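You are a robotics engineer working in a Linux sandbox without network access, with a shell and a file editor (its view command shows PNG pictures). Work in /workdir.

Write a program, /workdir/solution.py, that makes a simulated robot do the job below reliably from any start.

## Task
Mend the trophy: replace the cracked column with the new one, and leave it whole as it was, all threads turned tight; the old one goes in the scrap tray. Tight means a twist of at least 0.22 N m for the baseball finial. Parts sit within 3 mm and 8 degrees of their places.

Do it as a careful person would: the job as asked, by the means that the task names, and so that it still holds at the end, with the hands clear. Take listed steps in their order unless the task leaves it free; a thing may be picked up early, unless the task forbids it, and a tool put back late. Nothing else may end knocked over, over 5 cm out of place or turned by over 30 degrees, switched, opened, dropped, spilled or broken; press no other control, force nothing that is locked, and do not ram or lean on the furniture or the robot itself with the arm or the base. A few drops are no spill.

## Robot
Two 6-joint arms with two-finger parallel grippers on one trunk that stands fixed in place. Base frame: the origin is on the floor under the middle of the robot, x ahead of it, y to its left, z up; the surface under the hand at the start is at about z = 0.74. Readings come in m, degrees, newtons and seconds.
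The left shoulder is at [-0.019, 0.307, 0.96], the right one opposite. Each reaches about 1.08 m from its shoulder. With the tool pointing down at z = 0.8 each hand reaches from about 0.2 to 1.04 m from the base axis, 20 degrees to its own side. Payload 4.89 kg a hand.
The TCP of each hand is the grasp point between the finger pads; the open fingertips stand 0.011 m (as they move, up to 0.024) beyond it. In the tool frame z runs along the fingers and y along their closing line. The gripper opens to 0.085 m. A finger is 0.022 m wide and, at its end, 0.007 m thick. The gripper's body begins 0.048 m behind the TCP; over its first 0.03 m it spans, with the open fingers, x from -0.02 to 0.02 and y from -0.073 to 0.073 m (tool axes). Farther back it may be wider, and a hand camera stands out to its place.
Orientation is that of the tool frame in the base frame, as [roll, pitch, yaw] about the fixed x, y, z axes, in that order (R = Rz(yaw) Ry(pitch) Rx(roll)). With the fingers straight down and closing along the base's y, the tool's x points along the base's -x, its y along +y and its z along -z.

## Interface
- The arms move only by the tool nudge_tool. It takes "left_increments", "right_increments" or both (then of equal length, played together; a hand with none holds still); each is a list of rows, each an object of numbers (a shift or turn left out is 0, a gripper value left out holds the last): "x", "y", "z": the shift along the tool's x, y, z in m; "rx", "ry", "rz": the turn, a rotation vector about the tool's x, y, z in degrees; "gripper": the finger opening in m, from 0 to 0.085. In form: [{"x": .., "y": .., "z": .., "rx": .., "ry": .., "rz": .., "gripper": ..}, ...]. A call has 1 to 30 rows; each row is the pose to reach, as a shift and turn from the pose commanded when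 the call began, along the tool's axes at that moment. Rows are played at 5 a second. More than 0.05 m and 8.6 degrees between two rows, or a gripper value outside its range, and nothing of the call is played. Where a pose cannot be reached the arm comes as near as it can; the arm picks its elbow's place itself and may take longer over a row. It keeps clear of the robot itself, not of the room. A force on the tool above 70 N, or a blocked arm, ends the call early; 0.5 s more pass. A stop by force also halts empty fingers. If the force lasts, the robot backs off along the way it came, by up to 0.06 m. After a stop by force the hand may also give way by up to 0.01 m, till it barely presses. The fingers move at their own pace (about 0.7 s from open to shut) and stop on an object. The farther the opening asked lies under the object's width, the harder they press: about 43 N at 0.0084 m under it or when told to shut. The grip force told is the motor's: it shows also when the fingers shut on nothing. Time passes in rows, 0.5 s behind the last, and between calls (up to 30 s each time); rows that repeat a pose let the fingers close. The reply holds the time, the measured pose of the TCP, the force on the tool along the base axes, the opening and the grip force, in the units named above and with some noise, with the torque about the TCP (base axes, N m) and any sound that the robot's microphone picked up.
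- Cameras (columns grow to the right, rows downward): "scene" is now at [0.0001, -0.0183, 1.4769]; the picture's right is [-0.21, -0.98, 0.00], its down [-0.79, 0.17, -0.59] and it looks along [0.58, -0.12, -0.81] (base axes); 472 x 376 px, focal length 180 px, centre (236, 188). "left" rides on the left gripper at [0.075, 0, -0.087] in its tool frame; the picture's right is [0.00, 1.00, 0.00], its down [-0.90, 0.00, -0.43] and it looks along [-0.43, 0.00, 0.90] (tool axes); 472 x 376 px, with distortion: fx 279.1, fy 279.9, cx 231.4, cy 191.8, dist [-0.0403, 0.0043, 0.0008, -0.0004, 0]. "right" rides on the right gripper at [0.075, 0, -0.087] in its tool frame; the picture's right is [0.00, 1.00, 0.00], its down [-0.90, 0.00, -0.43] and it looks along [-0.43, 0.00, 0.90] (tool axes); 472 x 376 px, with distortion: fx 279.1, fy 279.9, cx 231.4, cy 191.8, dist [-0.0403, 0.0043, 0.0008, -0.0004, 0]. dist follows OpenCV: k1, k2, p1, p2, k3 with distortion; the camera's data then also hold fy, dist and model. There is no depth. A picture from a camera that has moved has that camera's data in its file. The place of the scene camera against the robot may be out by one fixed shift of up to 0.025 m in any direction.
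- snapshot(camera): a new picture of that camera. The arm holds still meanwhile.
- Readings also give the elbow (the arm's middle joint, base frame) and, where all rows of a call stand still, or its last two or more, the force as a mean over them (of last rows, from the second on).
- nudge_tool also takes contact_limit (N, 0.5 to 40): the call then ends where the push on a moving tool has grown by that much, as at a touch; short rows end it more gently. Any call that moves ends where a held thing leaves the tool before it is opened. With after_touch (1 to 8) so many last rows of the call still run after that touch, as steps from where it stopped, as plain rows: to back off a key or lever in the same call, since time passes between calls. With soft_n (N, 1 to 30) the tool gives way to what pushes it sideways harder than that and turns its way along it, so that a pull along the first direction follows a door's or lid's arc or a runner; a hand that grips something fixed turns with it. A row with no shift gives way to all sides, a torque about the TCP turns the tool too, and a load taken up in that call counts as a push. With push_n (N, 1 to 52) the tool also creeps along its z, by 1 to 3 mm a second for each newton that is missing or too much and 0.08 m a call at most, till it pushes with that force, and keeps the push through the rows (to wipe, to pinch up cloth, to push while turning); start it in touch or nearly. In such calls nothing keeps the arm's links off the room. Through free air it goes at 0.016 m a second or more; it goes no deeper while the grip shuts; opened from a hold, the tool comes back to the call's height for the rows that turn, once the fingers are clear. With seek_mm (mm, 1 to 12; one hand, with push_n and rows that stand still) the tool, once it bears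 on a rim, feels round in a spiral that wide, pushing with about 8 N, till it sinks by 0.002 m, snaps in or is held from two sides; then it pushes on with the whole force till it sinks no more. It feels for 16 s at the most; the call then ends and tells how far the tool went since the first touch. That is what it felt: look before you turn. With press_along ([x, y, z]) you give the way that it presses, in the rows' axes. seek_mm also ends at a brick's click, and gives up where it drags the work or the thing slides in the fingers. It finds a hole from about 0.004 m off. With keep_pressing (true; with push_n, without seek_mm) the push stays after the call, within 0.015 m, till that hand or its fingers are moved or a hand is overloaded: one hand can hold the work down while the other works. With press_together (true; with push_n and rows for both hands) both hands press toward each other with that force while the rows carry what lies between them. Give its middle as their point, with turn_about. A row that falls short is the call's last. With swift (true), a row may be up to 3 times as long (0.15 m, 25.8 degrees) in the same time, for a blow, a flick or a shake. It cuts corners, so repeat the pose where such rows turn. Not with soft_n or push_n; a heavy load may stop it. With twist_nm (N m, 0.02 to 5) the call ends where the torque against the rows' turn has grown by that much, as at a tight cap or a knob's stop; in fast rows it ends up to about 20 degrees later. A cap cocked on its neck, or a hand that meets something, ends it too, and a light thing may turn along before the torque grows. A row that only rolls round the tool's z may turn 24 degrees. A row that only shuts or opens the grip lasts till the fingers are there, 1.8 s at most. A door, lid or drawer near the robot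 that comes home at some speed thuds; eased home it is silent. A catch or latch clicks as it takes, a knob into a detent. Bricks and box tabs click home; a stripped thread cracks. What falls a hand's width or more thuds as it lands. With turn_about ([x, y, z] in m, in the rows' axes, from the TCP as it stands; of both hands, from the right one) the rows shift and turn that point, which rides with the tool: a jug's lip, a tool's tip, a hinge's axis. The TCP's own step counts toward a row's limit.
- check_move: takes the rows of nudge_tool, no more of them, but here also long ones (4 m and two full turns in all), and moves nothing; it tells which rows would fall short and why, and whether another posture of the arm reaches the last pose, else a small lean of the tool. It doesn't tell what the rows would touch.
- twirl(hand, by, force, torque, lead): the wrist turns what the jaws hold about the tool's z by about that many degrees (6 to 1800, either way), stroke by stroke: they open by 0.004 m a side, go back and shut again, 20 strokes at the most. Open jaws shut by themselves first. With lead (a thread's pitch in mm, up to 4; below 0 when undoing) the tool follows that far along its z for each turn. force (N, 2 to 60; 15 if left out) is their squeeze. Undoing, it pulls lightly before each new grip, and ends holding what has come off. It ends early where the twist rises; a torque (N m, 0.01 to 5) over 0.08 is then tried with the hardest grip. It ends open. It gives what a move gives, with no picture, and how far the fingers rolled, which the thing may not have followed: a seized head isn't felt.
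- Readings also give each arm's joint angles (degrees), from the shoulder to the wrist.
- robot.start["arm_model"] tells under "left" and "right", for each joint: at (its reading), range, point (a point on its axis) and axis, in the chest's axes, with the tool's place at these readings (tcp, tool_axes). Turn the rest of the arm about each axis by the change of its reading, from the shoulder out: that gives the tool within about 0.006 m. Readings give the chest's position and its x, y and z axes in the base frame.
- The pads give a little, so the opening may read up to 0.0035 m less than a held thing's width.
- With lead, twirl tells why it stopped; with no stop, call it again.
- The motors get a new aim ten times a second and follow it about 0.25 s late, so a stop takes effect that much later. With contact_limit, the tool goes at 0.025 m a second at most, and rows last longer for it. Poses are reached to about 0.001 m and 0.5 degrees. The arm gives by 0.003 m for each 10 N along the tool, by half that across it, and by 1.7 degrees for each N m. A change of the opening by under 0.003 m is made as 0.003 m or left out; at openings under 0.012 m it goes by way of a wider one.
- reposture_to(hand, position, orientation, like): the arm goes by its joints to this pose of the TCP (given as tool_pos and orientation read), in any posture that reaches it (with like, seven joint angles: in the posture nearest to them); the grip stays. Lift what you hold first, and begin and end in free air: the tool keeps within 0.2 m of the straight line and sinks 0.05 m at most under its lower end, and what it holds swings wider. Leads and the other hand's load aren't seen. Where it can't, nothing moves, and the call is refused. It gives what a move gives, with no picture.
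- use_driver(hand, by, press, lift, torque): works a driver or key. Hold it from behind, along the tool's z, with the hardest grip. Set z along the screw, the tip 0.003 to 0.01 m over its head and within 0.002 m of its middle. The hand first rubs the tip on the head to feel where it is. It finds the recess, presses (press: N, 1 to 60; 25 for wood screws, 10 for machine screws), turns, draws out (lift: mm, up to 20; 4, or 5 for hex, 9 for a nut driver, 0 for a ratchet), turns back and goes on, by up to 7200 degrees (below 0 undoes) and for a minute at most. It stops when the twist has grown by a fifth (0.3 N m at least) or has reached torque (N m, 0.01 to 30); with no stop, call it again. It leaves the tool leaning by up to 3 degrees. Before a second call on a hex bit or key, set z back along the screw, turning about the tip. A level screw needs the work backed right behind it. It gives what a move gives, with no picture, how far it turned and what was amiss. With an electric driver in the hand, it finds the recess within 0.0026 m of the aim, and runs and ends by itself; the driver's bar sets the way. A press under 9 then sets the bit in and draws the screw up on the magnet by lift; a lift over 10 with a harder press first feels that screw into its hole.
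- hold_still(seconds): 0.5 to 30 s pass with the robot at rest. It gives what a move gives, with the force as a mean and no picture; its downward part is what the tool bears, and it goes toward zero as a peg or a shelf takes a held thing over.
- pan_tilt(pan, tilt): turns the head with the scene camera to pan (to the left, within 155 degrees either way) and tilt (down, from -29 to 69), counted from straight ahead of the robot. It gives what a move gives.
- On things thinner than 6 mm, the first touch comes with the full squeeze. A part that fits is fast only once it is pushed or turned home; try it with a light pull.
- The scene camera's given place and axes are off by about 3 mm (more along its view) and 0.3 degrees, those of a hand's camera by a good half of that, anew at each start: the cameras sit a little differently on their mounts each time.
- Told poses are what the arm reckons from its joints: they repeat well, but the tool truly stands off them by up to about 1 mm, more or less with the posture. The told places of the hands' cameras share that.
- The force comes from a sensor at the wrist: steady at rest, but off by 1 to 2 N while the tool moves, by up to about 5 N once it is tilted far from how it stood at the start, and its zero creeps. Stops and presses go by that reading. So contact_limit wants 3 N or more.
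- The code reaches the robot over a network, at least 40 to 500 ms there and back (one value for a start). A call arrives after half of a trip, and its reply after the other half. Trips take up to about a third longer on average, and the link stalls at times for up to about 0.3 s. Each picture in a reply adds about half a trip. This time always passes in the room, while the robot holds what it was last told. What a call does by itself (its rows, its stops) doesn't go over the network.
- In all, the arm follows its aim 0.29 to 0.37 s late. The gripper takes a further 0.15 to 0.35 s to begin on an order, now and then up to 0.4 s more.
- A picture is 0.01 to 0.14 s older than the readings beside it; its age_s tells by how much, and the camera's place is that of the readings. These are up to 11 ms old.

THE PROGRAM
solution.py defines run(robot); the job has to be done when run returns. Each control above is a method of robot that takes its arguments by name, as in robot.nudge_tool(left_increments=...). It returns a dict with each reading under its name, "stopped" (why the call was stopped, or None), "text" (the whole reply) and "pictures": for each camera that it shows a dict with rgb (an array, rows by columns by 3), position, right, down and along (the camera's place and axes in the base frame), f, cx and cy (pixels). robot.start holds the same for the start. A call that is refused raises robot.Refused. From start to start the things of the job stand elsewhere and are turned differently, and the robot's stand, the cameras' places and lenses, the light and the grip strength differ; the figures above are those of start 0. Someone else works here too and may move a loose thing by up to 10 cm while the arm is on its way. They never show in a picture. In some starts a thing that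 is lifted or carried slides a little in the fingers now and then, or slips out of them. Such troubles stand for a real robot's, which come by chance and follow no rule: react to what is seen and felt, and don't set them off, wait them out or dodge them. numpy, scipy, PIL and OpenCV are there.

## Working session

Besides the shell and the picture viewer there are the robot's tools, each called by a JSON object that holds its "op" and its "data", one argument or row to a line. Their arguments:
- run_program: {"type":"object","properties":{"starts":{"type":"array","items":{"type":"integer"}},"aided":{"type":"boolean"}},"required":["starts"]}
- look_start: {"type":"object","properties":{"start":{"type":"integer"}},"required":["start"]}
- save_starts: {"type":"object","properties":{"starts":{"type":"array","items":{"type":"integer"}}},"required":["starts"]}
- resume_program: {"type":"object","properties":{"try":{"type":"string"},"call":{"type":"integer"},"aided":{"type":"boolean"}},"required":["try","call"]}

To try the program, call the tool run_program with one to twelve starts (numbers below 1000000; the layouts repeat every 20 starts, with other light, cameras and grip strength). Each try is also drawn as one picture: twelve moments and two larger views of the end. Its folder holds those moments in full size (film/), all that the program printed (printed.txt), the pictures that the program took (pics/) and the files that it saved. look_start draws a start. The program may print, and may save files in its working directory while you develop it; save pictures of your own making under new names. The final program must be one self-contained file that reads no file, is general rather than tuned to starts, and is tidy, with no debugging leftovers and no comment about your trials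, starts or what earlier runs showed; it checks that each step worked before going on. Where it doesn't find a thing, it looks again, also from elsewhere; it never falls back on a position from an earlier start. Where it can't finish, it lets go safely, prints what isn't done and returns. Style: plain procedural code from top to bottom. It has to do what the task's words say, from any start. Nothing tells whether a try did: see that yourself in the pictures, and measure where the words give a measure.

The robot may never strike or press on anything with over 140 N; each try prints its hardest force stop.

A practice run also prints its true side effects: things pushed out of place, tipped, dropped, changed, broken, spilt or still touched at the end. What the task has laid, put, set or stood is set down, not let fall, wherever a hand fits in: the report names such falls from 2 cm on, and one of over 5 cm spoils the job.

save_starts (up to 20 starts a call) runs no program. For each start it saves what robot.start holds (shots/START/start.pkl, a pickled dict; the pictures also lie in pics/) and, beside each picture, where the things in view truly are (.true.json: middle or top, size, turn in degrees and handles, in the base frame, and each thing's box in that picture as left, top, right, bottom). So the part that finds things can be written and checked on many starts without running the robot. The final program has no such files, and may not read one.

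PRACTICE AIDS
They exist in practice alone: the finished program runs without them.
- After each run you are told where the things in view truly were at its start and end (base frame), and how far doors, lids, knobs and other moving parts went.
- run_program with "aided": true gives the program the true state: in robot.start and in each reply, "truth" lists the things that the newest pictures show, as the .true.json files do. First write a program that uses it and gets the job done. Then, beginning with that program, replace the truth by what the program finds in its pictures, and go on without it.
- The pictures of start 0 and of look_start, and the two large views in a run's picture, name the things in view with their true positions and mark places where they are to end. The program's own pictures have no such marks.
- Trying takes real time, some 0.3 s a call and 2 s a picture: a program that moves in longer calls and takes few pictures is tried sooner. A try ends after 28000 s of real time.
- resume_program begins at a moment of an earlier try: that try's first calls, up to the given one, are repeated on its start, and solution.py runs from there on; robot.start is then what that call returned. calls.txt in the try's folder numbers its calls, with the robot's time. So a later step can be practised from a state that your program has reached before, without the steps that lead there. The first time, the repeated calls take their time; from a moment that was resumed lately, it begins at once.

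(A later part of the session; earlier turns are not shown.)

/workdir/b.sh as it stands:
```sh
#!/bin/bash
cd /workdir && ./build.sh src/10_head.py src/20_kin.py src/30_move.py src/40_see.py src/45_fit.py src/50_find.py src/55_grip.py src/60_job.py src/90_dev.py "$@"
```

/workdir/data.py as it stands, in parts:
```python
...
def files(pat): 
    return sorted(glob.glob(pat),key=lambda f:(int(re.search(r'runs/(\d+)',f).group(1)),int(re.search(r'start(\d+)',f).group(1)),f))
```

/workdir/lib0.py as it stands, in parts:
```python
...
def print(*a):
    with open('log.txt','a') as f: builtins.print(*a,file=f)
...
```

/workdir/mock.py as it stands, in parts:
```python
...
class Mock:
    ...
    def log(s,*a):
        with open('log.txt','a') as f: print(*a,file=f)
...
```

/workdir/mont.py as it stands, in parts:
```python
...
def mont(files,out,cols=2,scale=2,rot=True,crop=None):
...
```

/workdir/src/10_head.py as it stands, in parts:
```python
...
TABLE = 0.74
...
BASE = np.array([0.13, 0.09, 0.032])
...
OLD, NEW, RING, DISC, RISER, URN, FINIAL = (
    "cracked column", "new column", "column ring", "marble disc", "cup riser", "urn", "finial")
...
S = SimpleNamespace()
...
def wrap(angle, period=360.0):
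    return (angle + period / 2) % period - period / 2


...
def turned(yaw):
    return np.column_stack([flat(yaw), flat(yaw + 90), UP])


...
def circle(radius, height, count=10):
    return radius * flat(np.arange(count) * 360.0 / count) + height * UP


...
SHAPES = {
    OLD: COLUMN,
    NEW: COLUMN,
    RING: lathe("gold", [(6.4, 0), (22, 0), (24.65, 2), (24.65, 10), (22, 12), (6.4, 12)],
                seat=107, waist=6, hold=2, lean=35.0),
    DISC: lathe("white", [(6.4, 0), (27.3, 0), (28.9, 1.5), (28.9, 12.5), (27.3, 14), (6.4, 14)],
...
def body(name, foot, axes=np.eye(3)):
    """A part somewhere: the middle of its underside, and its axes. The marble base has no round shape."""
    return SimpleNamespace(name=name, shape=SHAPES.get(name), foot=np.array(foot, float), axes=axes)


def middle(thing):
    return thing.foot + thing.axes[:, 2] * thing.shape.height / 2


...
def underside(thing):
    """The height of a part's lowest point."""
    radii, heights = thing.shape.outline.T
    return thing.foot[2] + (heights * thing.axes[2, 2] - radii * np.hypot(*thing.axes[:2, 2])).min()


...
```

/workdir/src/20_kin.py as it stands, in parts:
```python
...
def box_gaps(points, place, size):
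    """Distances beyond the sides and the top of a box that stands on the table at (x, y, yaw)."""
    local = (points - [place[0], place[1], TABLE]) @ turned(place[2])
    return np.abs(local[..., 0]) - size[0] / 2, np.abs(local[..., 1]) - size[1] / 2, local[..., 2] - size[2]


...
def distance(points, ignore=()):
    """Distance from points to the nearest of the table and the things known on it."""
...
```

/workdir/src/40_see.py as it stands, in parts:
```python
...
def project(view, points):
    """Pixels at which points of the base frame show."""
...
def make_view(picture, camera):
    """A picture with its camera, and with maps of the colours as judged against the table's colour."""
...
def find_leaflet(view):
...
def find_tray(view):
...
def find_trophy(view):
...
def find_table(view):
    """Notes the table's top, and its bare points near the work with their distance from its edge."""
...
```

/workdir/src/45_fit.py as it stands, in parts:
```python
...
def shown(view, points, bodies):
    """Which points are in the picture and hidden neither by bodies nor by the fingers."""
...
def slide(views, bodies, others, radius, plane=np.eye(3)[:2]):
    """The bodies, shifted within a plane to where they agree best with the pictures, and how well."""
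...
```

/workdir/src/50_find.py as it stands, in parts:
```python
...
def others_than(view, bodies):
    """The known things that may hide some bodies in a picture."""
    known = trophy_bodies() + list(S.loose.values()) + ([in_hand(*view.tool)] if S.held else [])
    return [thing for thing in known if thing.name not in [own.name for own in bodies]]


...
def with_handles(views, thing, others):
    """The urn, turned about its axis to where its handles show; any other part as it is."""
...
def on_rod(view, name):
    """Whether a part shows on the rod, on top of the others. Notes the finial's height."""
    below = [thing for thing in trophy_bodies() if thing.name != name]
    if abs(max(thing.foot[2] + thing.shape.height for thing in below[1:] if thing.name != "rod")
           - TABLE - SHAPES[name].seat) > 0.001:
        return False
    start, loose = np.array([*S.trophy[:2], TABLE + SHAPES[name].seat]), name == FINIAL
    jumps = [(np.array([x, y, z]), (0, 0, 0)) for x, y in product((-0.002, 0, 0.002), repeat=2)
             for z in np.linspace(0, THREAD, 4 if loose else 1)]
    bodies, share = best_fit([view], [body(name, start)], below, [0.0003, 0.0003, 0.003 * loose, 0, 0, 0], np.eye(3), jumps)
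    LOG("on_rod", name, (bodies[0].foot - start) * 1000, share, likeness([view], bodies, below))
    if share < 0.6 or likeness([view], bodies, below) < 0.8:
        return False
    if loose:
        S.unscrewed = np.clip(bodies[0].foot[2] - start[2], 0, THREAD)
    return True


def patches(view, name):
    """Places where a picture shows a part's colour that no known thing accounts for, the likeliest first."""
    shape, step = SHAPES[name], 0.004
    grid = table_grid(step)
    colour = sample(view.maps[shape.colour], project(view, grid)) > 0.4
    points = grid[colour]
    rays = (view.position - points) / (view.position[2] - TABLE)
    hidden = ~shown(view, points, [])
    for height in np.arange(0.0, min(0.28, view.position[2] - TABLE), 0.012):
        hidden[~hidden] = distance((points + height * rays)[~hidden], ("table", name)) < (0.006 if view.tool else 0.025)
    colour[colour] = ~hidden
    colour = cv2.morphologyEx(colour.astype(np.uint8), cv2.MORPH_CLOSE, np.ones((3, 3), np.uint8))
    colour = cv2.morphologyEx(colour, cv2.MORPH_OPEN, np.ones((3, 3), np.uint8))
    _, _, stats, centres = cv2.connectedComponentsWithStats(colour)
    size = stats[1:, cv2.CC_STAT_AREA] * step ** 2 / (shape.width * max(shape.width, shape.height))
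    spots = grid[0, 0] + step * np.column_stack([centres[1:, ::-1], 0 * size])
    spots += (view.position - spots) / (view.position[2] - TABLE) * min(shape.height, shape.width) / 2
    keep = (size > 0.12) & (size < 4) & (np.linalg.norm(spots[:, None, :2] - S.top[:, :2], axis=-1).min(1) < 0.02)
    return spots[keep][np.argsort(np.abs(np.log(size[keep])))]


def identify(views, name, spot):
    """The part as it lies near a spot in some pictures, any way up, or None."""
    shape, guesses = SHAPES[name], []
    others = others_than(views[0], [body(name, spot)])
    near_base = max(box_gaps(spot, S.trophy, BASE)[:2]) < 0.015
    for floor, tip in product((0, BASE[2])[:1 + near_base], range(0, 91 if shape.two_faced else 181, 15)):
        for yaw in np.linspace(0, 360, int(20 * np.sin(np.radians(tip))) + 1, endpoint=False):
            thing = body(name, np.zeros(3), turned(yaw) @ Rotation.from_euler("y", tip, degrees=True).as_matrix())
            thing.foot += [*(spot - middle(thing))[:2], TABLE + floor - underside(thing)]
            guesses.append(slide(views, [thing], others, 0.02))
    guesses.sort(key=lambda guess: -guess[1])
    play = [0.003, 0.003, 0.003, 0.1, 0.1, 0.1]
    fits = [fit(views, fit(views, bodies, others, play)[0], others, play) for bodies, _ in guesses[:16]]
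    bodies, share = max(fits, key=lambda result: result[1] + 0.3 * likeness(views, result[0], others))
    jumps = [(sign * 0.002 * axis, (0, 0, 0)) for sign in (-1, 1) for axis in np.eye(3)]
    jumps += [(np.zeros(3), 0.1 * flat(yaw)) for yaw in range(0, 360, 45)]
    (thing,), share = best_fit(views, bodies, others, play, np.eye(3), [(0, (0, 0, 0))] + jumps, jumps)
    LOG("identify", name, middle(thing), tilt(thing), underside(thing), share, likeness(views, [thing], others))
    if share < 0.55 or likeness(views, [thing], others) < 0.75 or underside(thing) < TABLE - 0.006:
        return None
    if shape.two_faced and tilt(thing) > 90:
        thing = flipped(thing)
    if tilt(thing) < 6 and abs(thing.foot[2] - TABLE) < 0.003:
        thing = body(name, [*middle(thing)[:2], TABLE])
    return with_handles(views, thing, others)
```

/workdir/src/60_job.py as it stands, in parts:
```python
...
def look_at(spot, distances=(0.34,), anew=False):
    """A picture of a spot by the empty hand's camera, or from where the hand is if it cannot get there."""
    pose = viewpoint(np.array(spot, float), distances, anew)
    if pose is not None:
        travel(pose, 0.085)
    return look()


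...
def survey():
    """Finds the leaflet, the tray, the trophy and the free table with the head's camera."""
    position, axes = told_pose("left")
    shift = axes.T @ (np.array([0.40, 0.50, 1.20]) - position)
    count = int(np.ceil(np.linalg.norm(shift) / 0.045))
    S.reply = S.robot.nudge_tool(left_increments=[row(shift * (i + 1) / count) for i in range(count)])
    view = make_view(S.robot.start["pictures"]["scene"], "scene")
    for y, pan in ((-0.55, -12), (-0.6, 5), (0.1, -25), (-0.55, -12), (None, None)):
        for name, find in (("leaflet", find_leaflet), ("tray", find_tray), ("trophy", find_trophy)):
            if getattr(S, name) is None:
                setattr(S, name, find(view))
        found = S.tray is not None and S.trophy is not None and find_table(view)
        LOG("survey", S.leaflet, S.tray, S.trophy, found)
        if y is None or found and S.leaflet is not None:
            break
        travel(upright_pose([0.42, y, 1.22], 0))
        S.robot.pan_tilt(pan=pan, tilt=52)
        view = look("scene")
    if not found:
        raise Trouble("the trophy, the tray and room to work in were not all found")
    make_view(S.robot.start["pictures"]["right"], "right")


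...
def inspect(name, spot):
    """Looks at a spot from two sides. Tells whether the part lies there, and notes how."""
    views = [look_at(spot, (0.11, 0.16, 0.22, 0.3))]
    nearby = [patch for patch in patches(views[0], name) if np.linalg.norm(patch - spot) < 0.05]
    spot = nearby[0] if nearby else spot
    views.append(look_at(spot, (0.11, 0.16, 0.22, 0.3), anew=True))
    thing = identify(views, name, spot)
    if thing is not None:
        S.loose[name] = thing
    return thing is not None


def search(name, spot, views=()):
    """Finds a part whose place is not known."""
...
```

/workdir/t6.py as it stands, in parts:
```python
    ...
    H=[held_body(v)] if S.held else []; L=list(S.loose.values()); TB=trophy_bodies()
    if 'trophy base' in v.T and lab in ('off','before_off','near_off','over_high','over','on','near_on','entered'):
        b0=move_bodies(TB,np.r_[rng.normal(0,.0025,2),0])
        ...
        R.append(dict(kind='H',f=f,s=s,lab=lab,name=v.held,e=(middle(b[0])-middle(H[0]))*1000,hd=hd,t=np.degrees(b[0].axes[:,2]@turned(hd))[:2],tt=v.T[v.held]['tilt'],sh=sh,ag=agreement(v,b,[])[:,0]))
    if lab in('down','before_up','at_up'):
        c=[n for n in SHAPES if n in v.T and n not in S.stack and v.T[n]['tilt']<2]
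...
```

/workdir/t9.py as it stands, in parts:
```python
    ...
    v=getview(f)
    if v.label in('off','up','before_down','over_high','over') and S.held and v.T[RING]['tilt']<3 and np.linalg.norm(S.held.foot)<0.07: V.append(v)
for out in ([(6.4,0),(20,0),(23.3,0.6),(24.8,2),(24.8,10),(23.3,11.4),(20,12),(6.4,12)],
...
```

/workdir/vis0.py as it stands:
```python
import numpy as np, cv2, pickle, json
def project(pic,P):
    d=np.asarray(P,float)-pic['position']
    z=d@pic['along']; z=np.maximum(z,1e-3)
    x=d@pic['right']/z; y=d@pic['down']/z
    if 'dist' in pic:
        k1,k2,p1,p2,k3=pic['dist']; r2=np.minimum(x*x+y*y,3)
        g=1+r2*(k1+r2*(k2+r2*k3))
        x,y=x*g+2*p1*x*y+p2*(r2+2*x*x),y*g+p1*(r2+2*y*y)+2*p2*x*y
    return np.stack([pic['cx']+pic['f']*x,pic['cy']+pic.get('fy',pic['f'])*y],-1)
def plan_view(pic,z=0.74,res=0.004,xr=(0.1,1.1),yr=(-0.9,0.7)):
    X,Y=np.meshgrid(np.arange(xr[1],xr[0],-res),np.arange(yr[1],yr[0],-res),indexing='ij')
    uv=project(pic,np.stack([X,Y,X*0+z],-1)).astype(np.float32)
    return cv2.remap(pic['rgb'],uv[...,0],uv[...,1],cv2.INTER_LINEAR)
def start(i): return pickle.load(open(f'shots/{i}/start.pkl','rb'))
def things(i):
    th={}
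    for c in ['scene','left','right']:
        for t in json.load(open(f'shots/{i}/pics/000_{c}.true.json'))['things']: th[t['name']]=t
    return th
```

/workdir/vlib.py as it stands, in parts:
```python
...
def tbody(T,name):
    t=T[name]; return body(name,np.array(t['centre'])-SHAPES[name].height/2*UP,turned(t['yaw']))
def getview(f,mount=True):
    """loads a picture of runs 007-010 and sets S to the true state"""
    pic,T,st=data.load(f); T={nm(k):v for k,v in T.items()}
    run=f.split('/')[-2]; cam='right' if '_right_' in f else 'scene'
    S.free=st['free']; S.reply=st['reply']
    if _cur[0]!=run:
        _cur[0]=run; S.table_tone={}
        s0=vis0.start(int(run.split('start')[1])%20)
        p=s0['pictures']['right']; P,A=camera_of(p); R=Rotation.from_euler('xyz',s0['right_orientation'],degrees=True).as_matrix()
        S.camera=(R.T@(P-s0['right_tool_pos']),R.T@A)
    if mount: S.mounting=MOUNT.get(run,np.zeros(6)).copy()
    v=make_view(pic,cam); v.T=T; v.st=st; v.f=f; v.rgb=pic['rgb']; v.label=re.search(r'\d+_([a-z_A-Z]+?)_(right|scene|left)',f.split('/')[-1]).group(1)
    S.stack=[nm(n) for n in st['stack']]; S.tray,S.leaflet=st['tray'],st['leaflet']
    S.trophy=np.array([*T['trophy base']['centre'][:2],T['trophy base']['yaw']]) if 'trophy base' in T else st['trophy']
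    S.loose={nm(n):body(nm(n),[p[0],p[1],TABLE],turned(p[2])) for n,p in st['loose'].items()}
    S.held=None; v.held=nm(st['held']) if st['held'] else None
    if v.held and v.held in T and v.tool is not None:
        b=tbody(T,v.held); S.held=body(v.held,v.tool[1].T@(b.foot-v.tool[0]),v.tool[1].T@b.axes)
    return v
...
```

View /workdir/my/m.png

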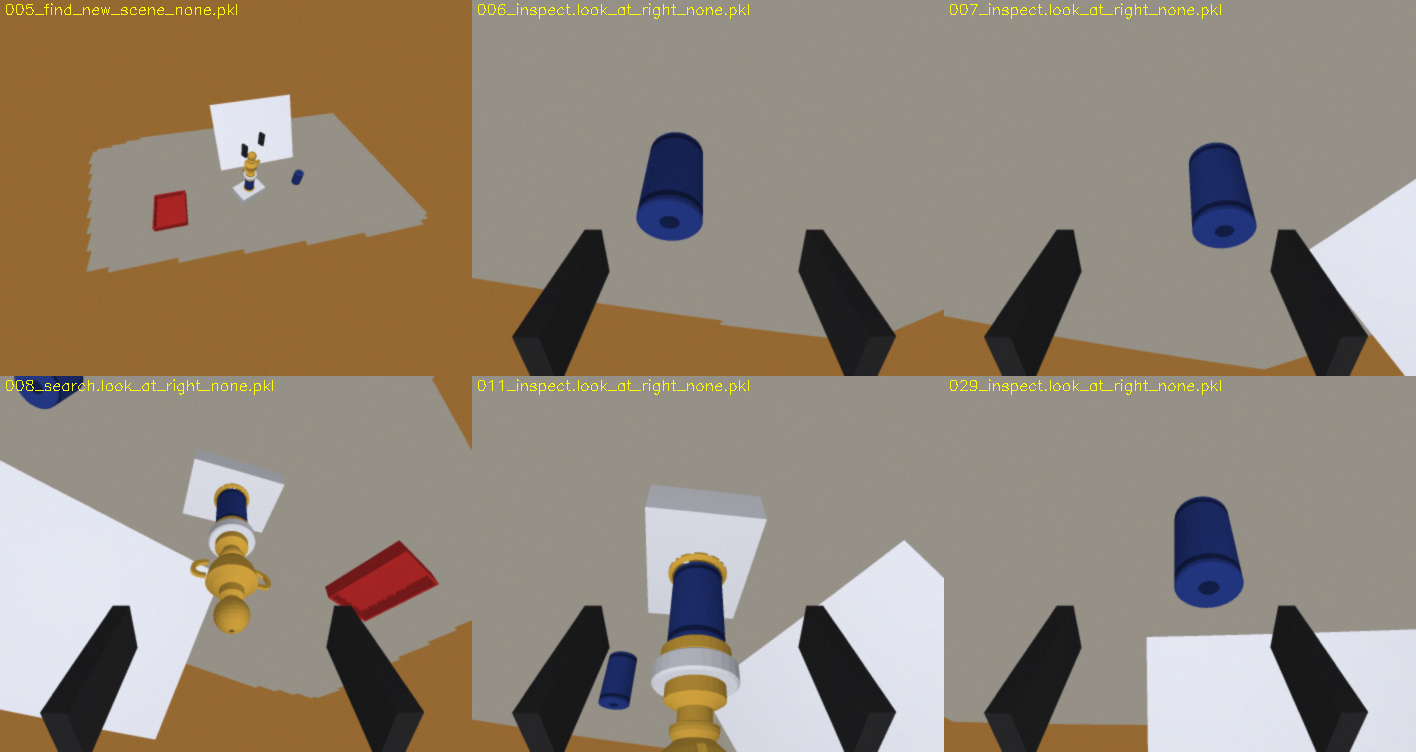

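```bash
cd /workdir; python3 - <<'E'
import re
p='src/50_find.py'; s=open(p).read()
a=s.index("    _, _, stats, centres = cv2.connectedComponentsWithStats(colour)"); b=s.index("    guesses.sort(")
s=s[:a]+'''    count, labels = cv2.connectedComponents(colour)
    far = np.linalg.norm(grid - view.position, axis=-1)
    angle = step ** 2 * (view.position[2] - TABLE) / far ** 3
    angle, *sums = [np.bincount(labels.ravel(), (angle * values).ravel())[1:] for values in (1, *np.moveaxis(grid, -1, 0))]
    spots = along_sight(view, (sums / angle).T, TABLE + min(shape.height, shape.width) / 2)
    size = angle * ((spots - view.position) ** 2).sum(1) / (shape.width * max(shape.width, shape.height))
    keep = (size > 0.1) & (size < 3) & (np.linalg.norm(spots[:, None, :2] - S.top[:, :2], axis=-1).min(1) < 0.02)
    return spots[keep][np.argsort(np.abs(np.log(size[keep] / 0.8)))]


def identify(views, name, spots):
    """The part as it lies, any way up, if the pictures show it near their spots; else None."""
    shape, guesses = SHAPES[name], []
    others = others_than(views[0], [body(name, spots[0])])
    near_base = max(box_gaps(spots[0], S.trophy, BASE)[:2]) < 0.015
    for floor, tip in product((0, BASE[2])[:1 + near_base], range(0, 91 if shape.two_faced else 181, 15)):
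        for yaw in np.linspace(0, 360, int(20 * np.sin(np.radians(tip))) + 1, endpoint=False):
            thing = body(name, np.zeros(3), turned(yaw) @ Rotation.from_euler("y", tip, degrees=True).as_matrix())
            height = TABLE + floor + middle(thing)[2] - underside(thing)
            thing.foot += np.mean([along_sight(*pair, height) for pair in zip(views, spots)], axis=0) - middle(thing)
            guesses.append(slide(views, [thing], others, 0.02))
'''+s[b:]
s=s.replace("count, labels = cv2.connectedComponents(colour)","labels = cv2.connectedComponents(colour)[1]")
s=s.replace('''def patches(view, name):''','''def along_sight(view, points, height):
    """Where the lines of sight through some points have a given height."""
    rays = points - view.position
    return view.position + rays * (height - view.position[2]) / rays[..., 2:]


def patches(view, name):''')
s=s.replace('''    rays = (view.position - points) / (view.position[2] - TABLE)
    hidden = ~shown(view, points, [])
    for height in np.arange(0.0, min(0.28, view.position[2] - TABLE), 0.012):
        hidden[~hidden] = distance((points + height * rays)[~hidden], ("table", name)) < (0.006 if view.tool else 0.025)
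''','''    hidden, margin = ~shown(view, points, []), 0.006 if view.tool else 0.025
    for height in np.arange(TABLE, min(TABLE + 0.28, view.position[2]), 0.012):
        hidden[~hidden] = distance(along_sight(view, points[~hidden], height), ("table", name)) < margin
''')
open(p,'w').write(s)
p='src/60_job.py'; s=open(p).read()
a=s.index("    views = [look_at(spot, (0.11, 0.16, 0.22, 0.3))]"); b=s.index("    if thing is not None:\n        S.loose[name] = thing\n    return")
s=s[:a]+'''    views, spots = [], []
    for anew in (False, True):
        views.append(look_at(spot, (0.11, 0.16, 0.22, 0.3), anew))
        nearby = [patch for patch in patches(views[-1], name) if np.linalg.norm(patch - spot) < 0.07]
        spot = nearby[0] if nearby else spot
        spots.append(spot)
    thing = identify(views, name, spots)
'''+s[b:]
open(p,'w').write(s)
E
./b.sh; cat > mk.sh <<'E'
#!/bin/bash
# mk.sh slip move starts...
export OMP_NUM_THREADS=1 OPENBLAS_NUM_THREADS=1; a=$1; b=$2; shift; shift
printf "%s\n" "$@" | xargs -P2 -n1 python3 /workdir/mock.py $a $b 2>&1
E
chmod +x mk.sh; python3 - <<'E'
import vis0,glob,data
for i in range(20):
    if 'new column' not in vis0.things(i): print(i)
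E
time ./mk.sh 0 0 0 1 2 3 4 5 6 7 8 9 10 11
```

```text
1622 solution.py
0 OK sim 634 calls 269 pics 75 cpu 40 room -0.011 gap 0.005 210 |  | done 
1 OK sim 637 calls 271 pics 75 cpu 40 room 0.005 gap 0.005 217 |  | done 
2 OK sim 646 calls 276 pics 75 cpu 41 room -0.009 gap 0.005 218 |  | done 
3 OK sim 642 calls 274 pics 75 cpu 42 room -0.011 gap 0.005 219 |  | done 
5 OK sim 613 calls 267 pics 75 cpu 41 room 0.033 gap 0.005 211 |  | done 
4 OK sim 647 calls 274 pics 76 cpu 42 room -0.009 gap 0.005 220 |  | done 
7 OK sim 636 calls 271 pics 75 cpu 40 room -0.023 gap 0.005 219 |  | done 
6 OK sim 629 calls 270 pics 75 cpu 40 room 0.044 gap 0.005 208 |  | done 
8 OK sim 627 calls 272 pics 76 cpu 40 room -0.007 gap 0.005 217 |  | done 
9 OK sim 620 calls 269 pics 75 cpu 41 room 0.02 gap 0.005 216 |  | done 
11 OK sim 623 calls 272 pics 75 cpu 40 room 0.012 gap 0.004 155 |  | done 
10 OK sim 626 calls 269 pics 76 cpu 40 room 0.012 gap 0.005 214 |  | done 
real	4m14.199s
user	8m14.650s
sys	0m2.690s
```

```bash
cd /workdir; cat > t10.py <<'E'
from vlib import *
import vlib
L=[]
def LOG(*a): L.append(a)
vlib.LOG=LOG
ORDER=[NEW,RING,DISC,RISER,URN,FINIAL]
res={}
for f in data.files('/workdir/runs/007_start*/*_on_right_none.pkl'):
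    if 'near_on' in f: continue
    v=getview(f)
    if not S.stack: continue
    S.unscrewed=0; name=S.stack[-1]
    L.clear(); r=on_rod(v,name); 
    if L: res.setdefault(('pos',name),[]).append((r,round(float(L[-1][3]),2),round(float(L[-1][4]),2)))
    else: res.setdefault(('pos',name),[]).append((r,))
    k=ORDER.index(name)
    if k<5:
        L.clear(); r=on_rod(v,ORDER[k+1])
        res.setdefault(('neg',ORDER[k+1]),[]).append((r,round(float(L[-1][3]),2),round(float(L[-1][4]),2)) if L else (r,))
for k,x in res.items(): print(k,' '.join(str(int(a[0]))+':'+'/'.join(map(str,a[1:])) for a in x))
print('handles')
for f in data.files('/workdir/runs/007_start*/*_right_*.pkl'):
    lab=re.search(r'\d+_([a-z_A-Z]+?)_right',f.split('/')[-1]).group(1)
    if lab not in('before_off','off','before_down','down','before_up','at_up','up','over_high','over','on'): continue
    v=getview(f)
    if URN not in v.T: continue
    b=tbody(v.T,URN)
    if np.linalg.norm(b.foot-v.tool[0])>0.11 or (FINIAL in S.stack) or (v.held and v.held!=URN): continue
    L.clear(); b2=with_handles([v],body(URN,b.foot,b.axes@turned(20)),[])
    res.setdefault(('h',lab),[]).append('%d/%.1f'%(wrap(L[-1][1]+20,180),L[-1][2]))
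for k,x in res.items():
    if k[0]=='h': print(k[1],*x[:24])
E
OMP_NUM_THREADS=1 python3 t10.py
```

```text
('pos', 'new column') 1:0.86/1.93 1:0.84/1.77 1:0.85/1.93 1:0.84/1.76 1:0.87/1.93 1:0.83/1.89 1:0.93/1.93
('neg', 'column ring') 0:0.27/0.35 0:0.3/0.36 0:0.37/0.47 0:0.31/0.46 0:0.27/0.53 0:0.24/0.42 0:0.2/0.35
('pos', 'column ring') 1:0.93/1.9 1:0.87/1.94 1:0.79/1.71 1:0.93/1.91 1:0.9/1.92 1:0.89/1.96
('neg', 'marble disc') 0:0.25/0.32 0:0.24/0.25 0:0.27/0.47 0:0.19/0.3 0:0.21/0.29 0:0.21/0.37
('pos', 'marble disc') 1:0.6/1.15 1:0.77/1.32
('neg', 'cup riser') 0:0.16/0.24 0:0.17/0.24
('pos', 'cup riser') 1:0.89/1.25
('neg', 'urn') 0:0.24/0.24
handles
off 2/4.7 -3/4.3 -3/2.8 -1/2.6 1/4.4 -3/3.3 1/4.4 -3/4.8 -2/2.6 2/4.5
before_down -1/10.8 2/6.4 0/10.4 -1/9.6 0/10.6 0/9.5 0/10.2 0/10.4 0/10.9 0/9.9
at_up 0/10.4
up -1/10.7
over_high 0/7.2
over -1/6.1
```

```bash
cd /workdir; cat > t11.py <<'E'
from vlib import *
# table, tray, and patches of the new column in the start's scene picture
ims=[]
for i in range(20):
    s=vis0.start(i); th=vis0.things(i); S.free=None; S.table_tone={}; S.loose={}; S.unscrewed=0; S.stack=[OLD,RING,DISC,RISER,URN,FINIAL]
    v=make_view(s['pictures']['scene'],'scene'); S.leaflet,S.tray,S.trophy=find_leaflet(v),find_tray(v),find_trophy(v)
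    ok=S.trophy is not None and S.tray is not None and find_table(v)
    if not ok: print(i,'not found',S.leaflet,S.tray,S.trophy); continue
    b=th['trophy base']; e=S.trophy[:2]-b['centre'][:2]; S.trophy=np.array([*b['centre'][:2],b['yaw']])
    P=patches(v,NEW); c=np.array(th['new column']['centre'])
    print(i,'free',len(S.free),'trophy err',(e*1000).round(),'tray',((S.tray[:2]-th['scrap']['top'][:2])*1000).round() if 'scrap' in th else None,'new',[((p-c)[:2]*1000).round().tolist() for p in P],'gold',len(patches(v,RING)),'white',len(patches(v,DISC)))
    im=np.ascontiguousarray(s['pictures']['scene']['rgb'][...,::-1])
    for q in project(v,S.free): cv2.circle(im,tuple(q.round().astype(int).tolist()),0,(0,255,0),-1)
    cv2.polylines(im,[cv2.convexHull(project(v,S.top).round().astype(np.int32))],True,(0,255,255))
    ims.append(im[60:330,50:450])
mont.mont(ims,'my/m.png',4,1,False)
E
OMP_NUM_THREADS=1 python3 t11.py
```

```text
0 free 454 trophy err [3. 8.] tray [7. 6.] new [[18.0, -2.0]] gold 3 white 6
1 free 422 trophy err [-3. 11.] tray [-2.  4.] new [[14.0, 8.0]] gold 2 white 3
2 free 337 trophy err [-14.   6.] tray [-15.   4.] new [[-3.0, -5.0]] gold 0 white 1
3 free 335 trophy err [-5. -9.] tray [-12. -11.] new [[5.0, -21.0]] gold 2 white 3
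4 free 367 trophy err [-3.  1.] tray [  1. -11.] new [[-369.0, 84.0]] gold 0 white 5
5 free 389 trophy err [-2. 18.] tray [-4. 12.] new [[15.0, 13.0]] gold 0 white 3
6 free 210 trophy err [-9. -1.] tray [-13.  -4.] new [[3.0, -10.0]] gold 0 white 2
7 free 327 trophy err [ 0. 12.] tray [4. 3.] new [[18.0, -1.0], [-247.0, -82.0], [-312.0, -359.0]] gold 1 white 4
8 free 244 trophy err [-12.  13.] tray [-10.  13.] new [[2.0, 8.0]] gold 0 white 4
9 free 272 trophy err [ 0. -3.] tray [-2. -8.] new [[14.0, -14.0]] gold 1 white 3
10 free 279 trophy err [-12.  -2.] tray [-8. -7.] new [[4.0, -9.0]] gold 2 white 5
11 free 202 trophy err [-19.  12.] tray [-14.   7.] new [[-2.0, 2.0], [-308.0, 101.0], [-320.0, -204.0]] gold 1 white 3
12 free 180 trophy err [11. -4.] tray [  7. -13.] new [] gold 4 white 3
13 free 337 trophy err [-7.  0.] tray [-8.  2.] new [[5.0, -9.0], [-184.0, -18.0]] gold 0 white 1
14 free 367 trophy err [-12.  -5.] tray [-10. -11.] new [[5.0, -18.0]] gold 0 white 0
15 free 619 trophy err [ 3. 13.] tray [-0.  6.] new [[11.0, 6.0]] gold 0 white 2
16 free 379 trophy err [-18.  -3.] tray [-18.  -6.] new [[-4.0, -7.0]] gold 2 white 2
17 free 340 trophy err [ 2. -1.] tray [ 4. -3.] new [[18.0, -4.0]] gold 0 white 4
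18 free 339 trophy err [14.  6.] tray [11.  3.] new [[28.0, -3.0], [-330.0, -284.0]] gold 2 white 2
19 free 443 trophy err [-12.  17.] tray [-15.  12.] new [[-0.0, 7.0]] gold 1 white 5
```

View /workdir/my/m.png

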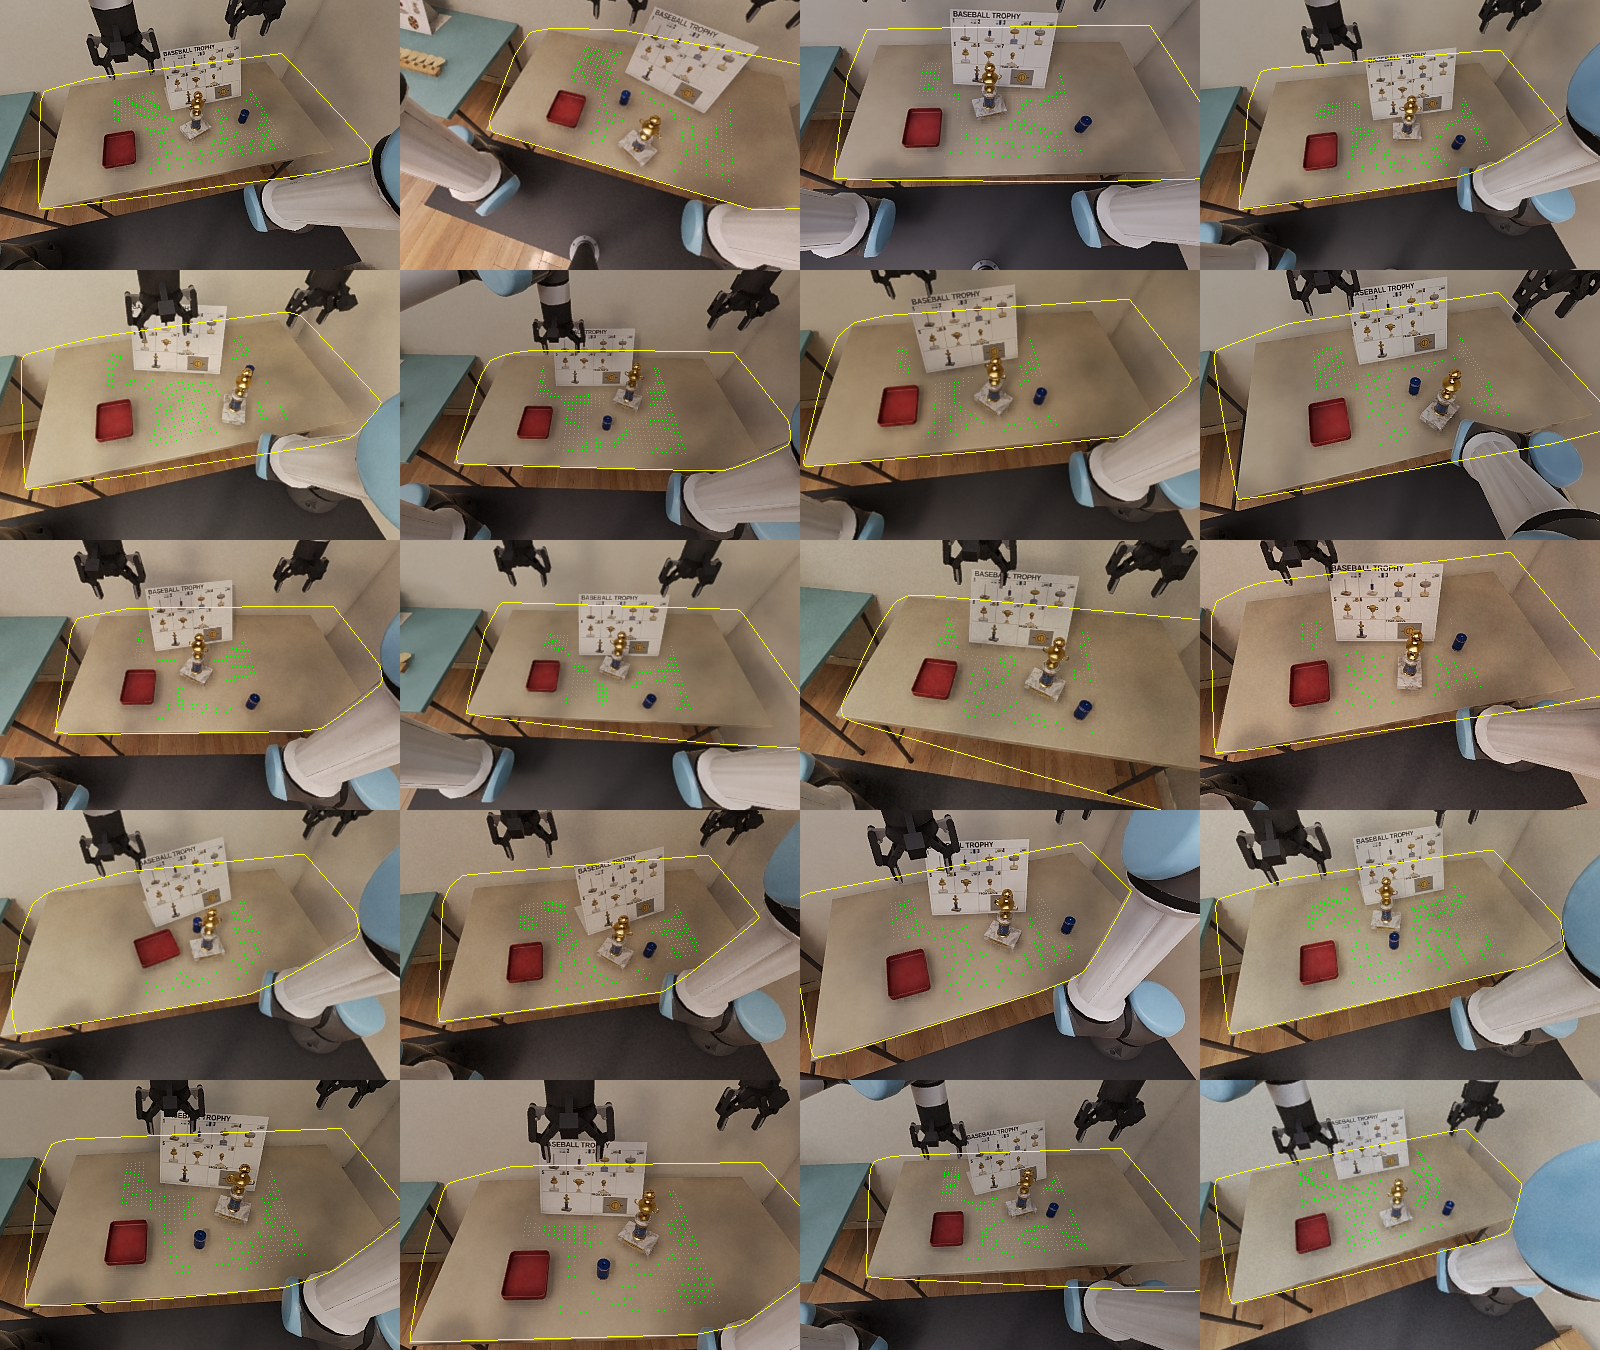

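```bash
cd /workdir; sed -i 's/if share < 0.6 or likeness(\[view\], bodies, below) < 0.8:/if share < 0.48 or likeness([view], bodies, below) < 0.8:/' src/50_find.py; ./b.sh
```

```text
1622 solution.py
```

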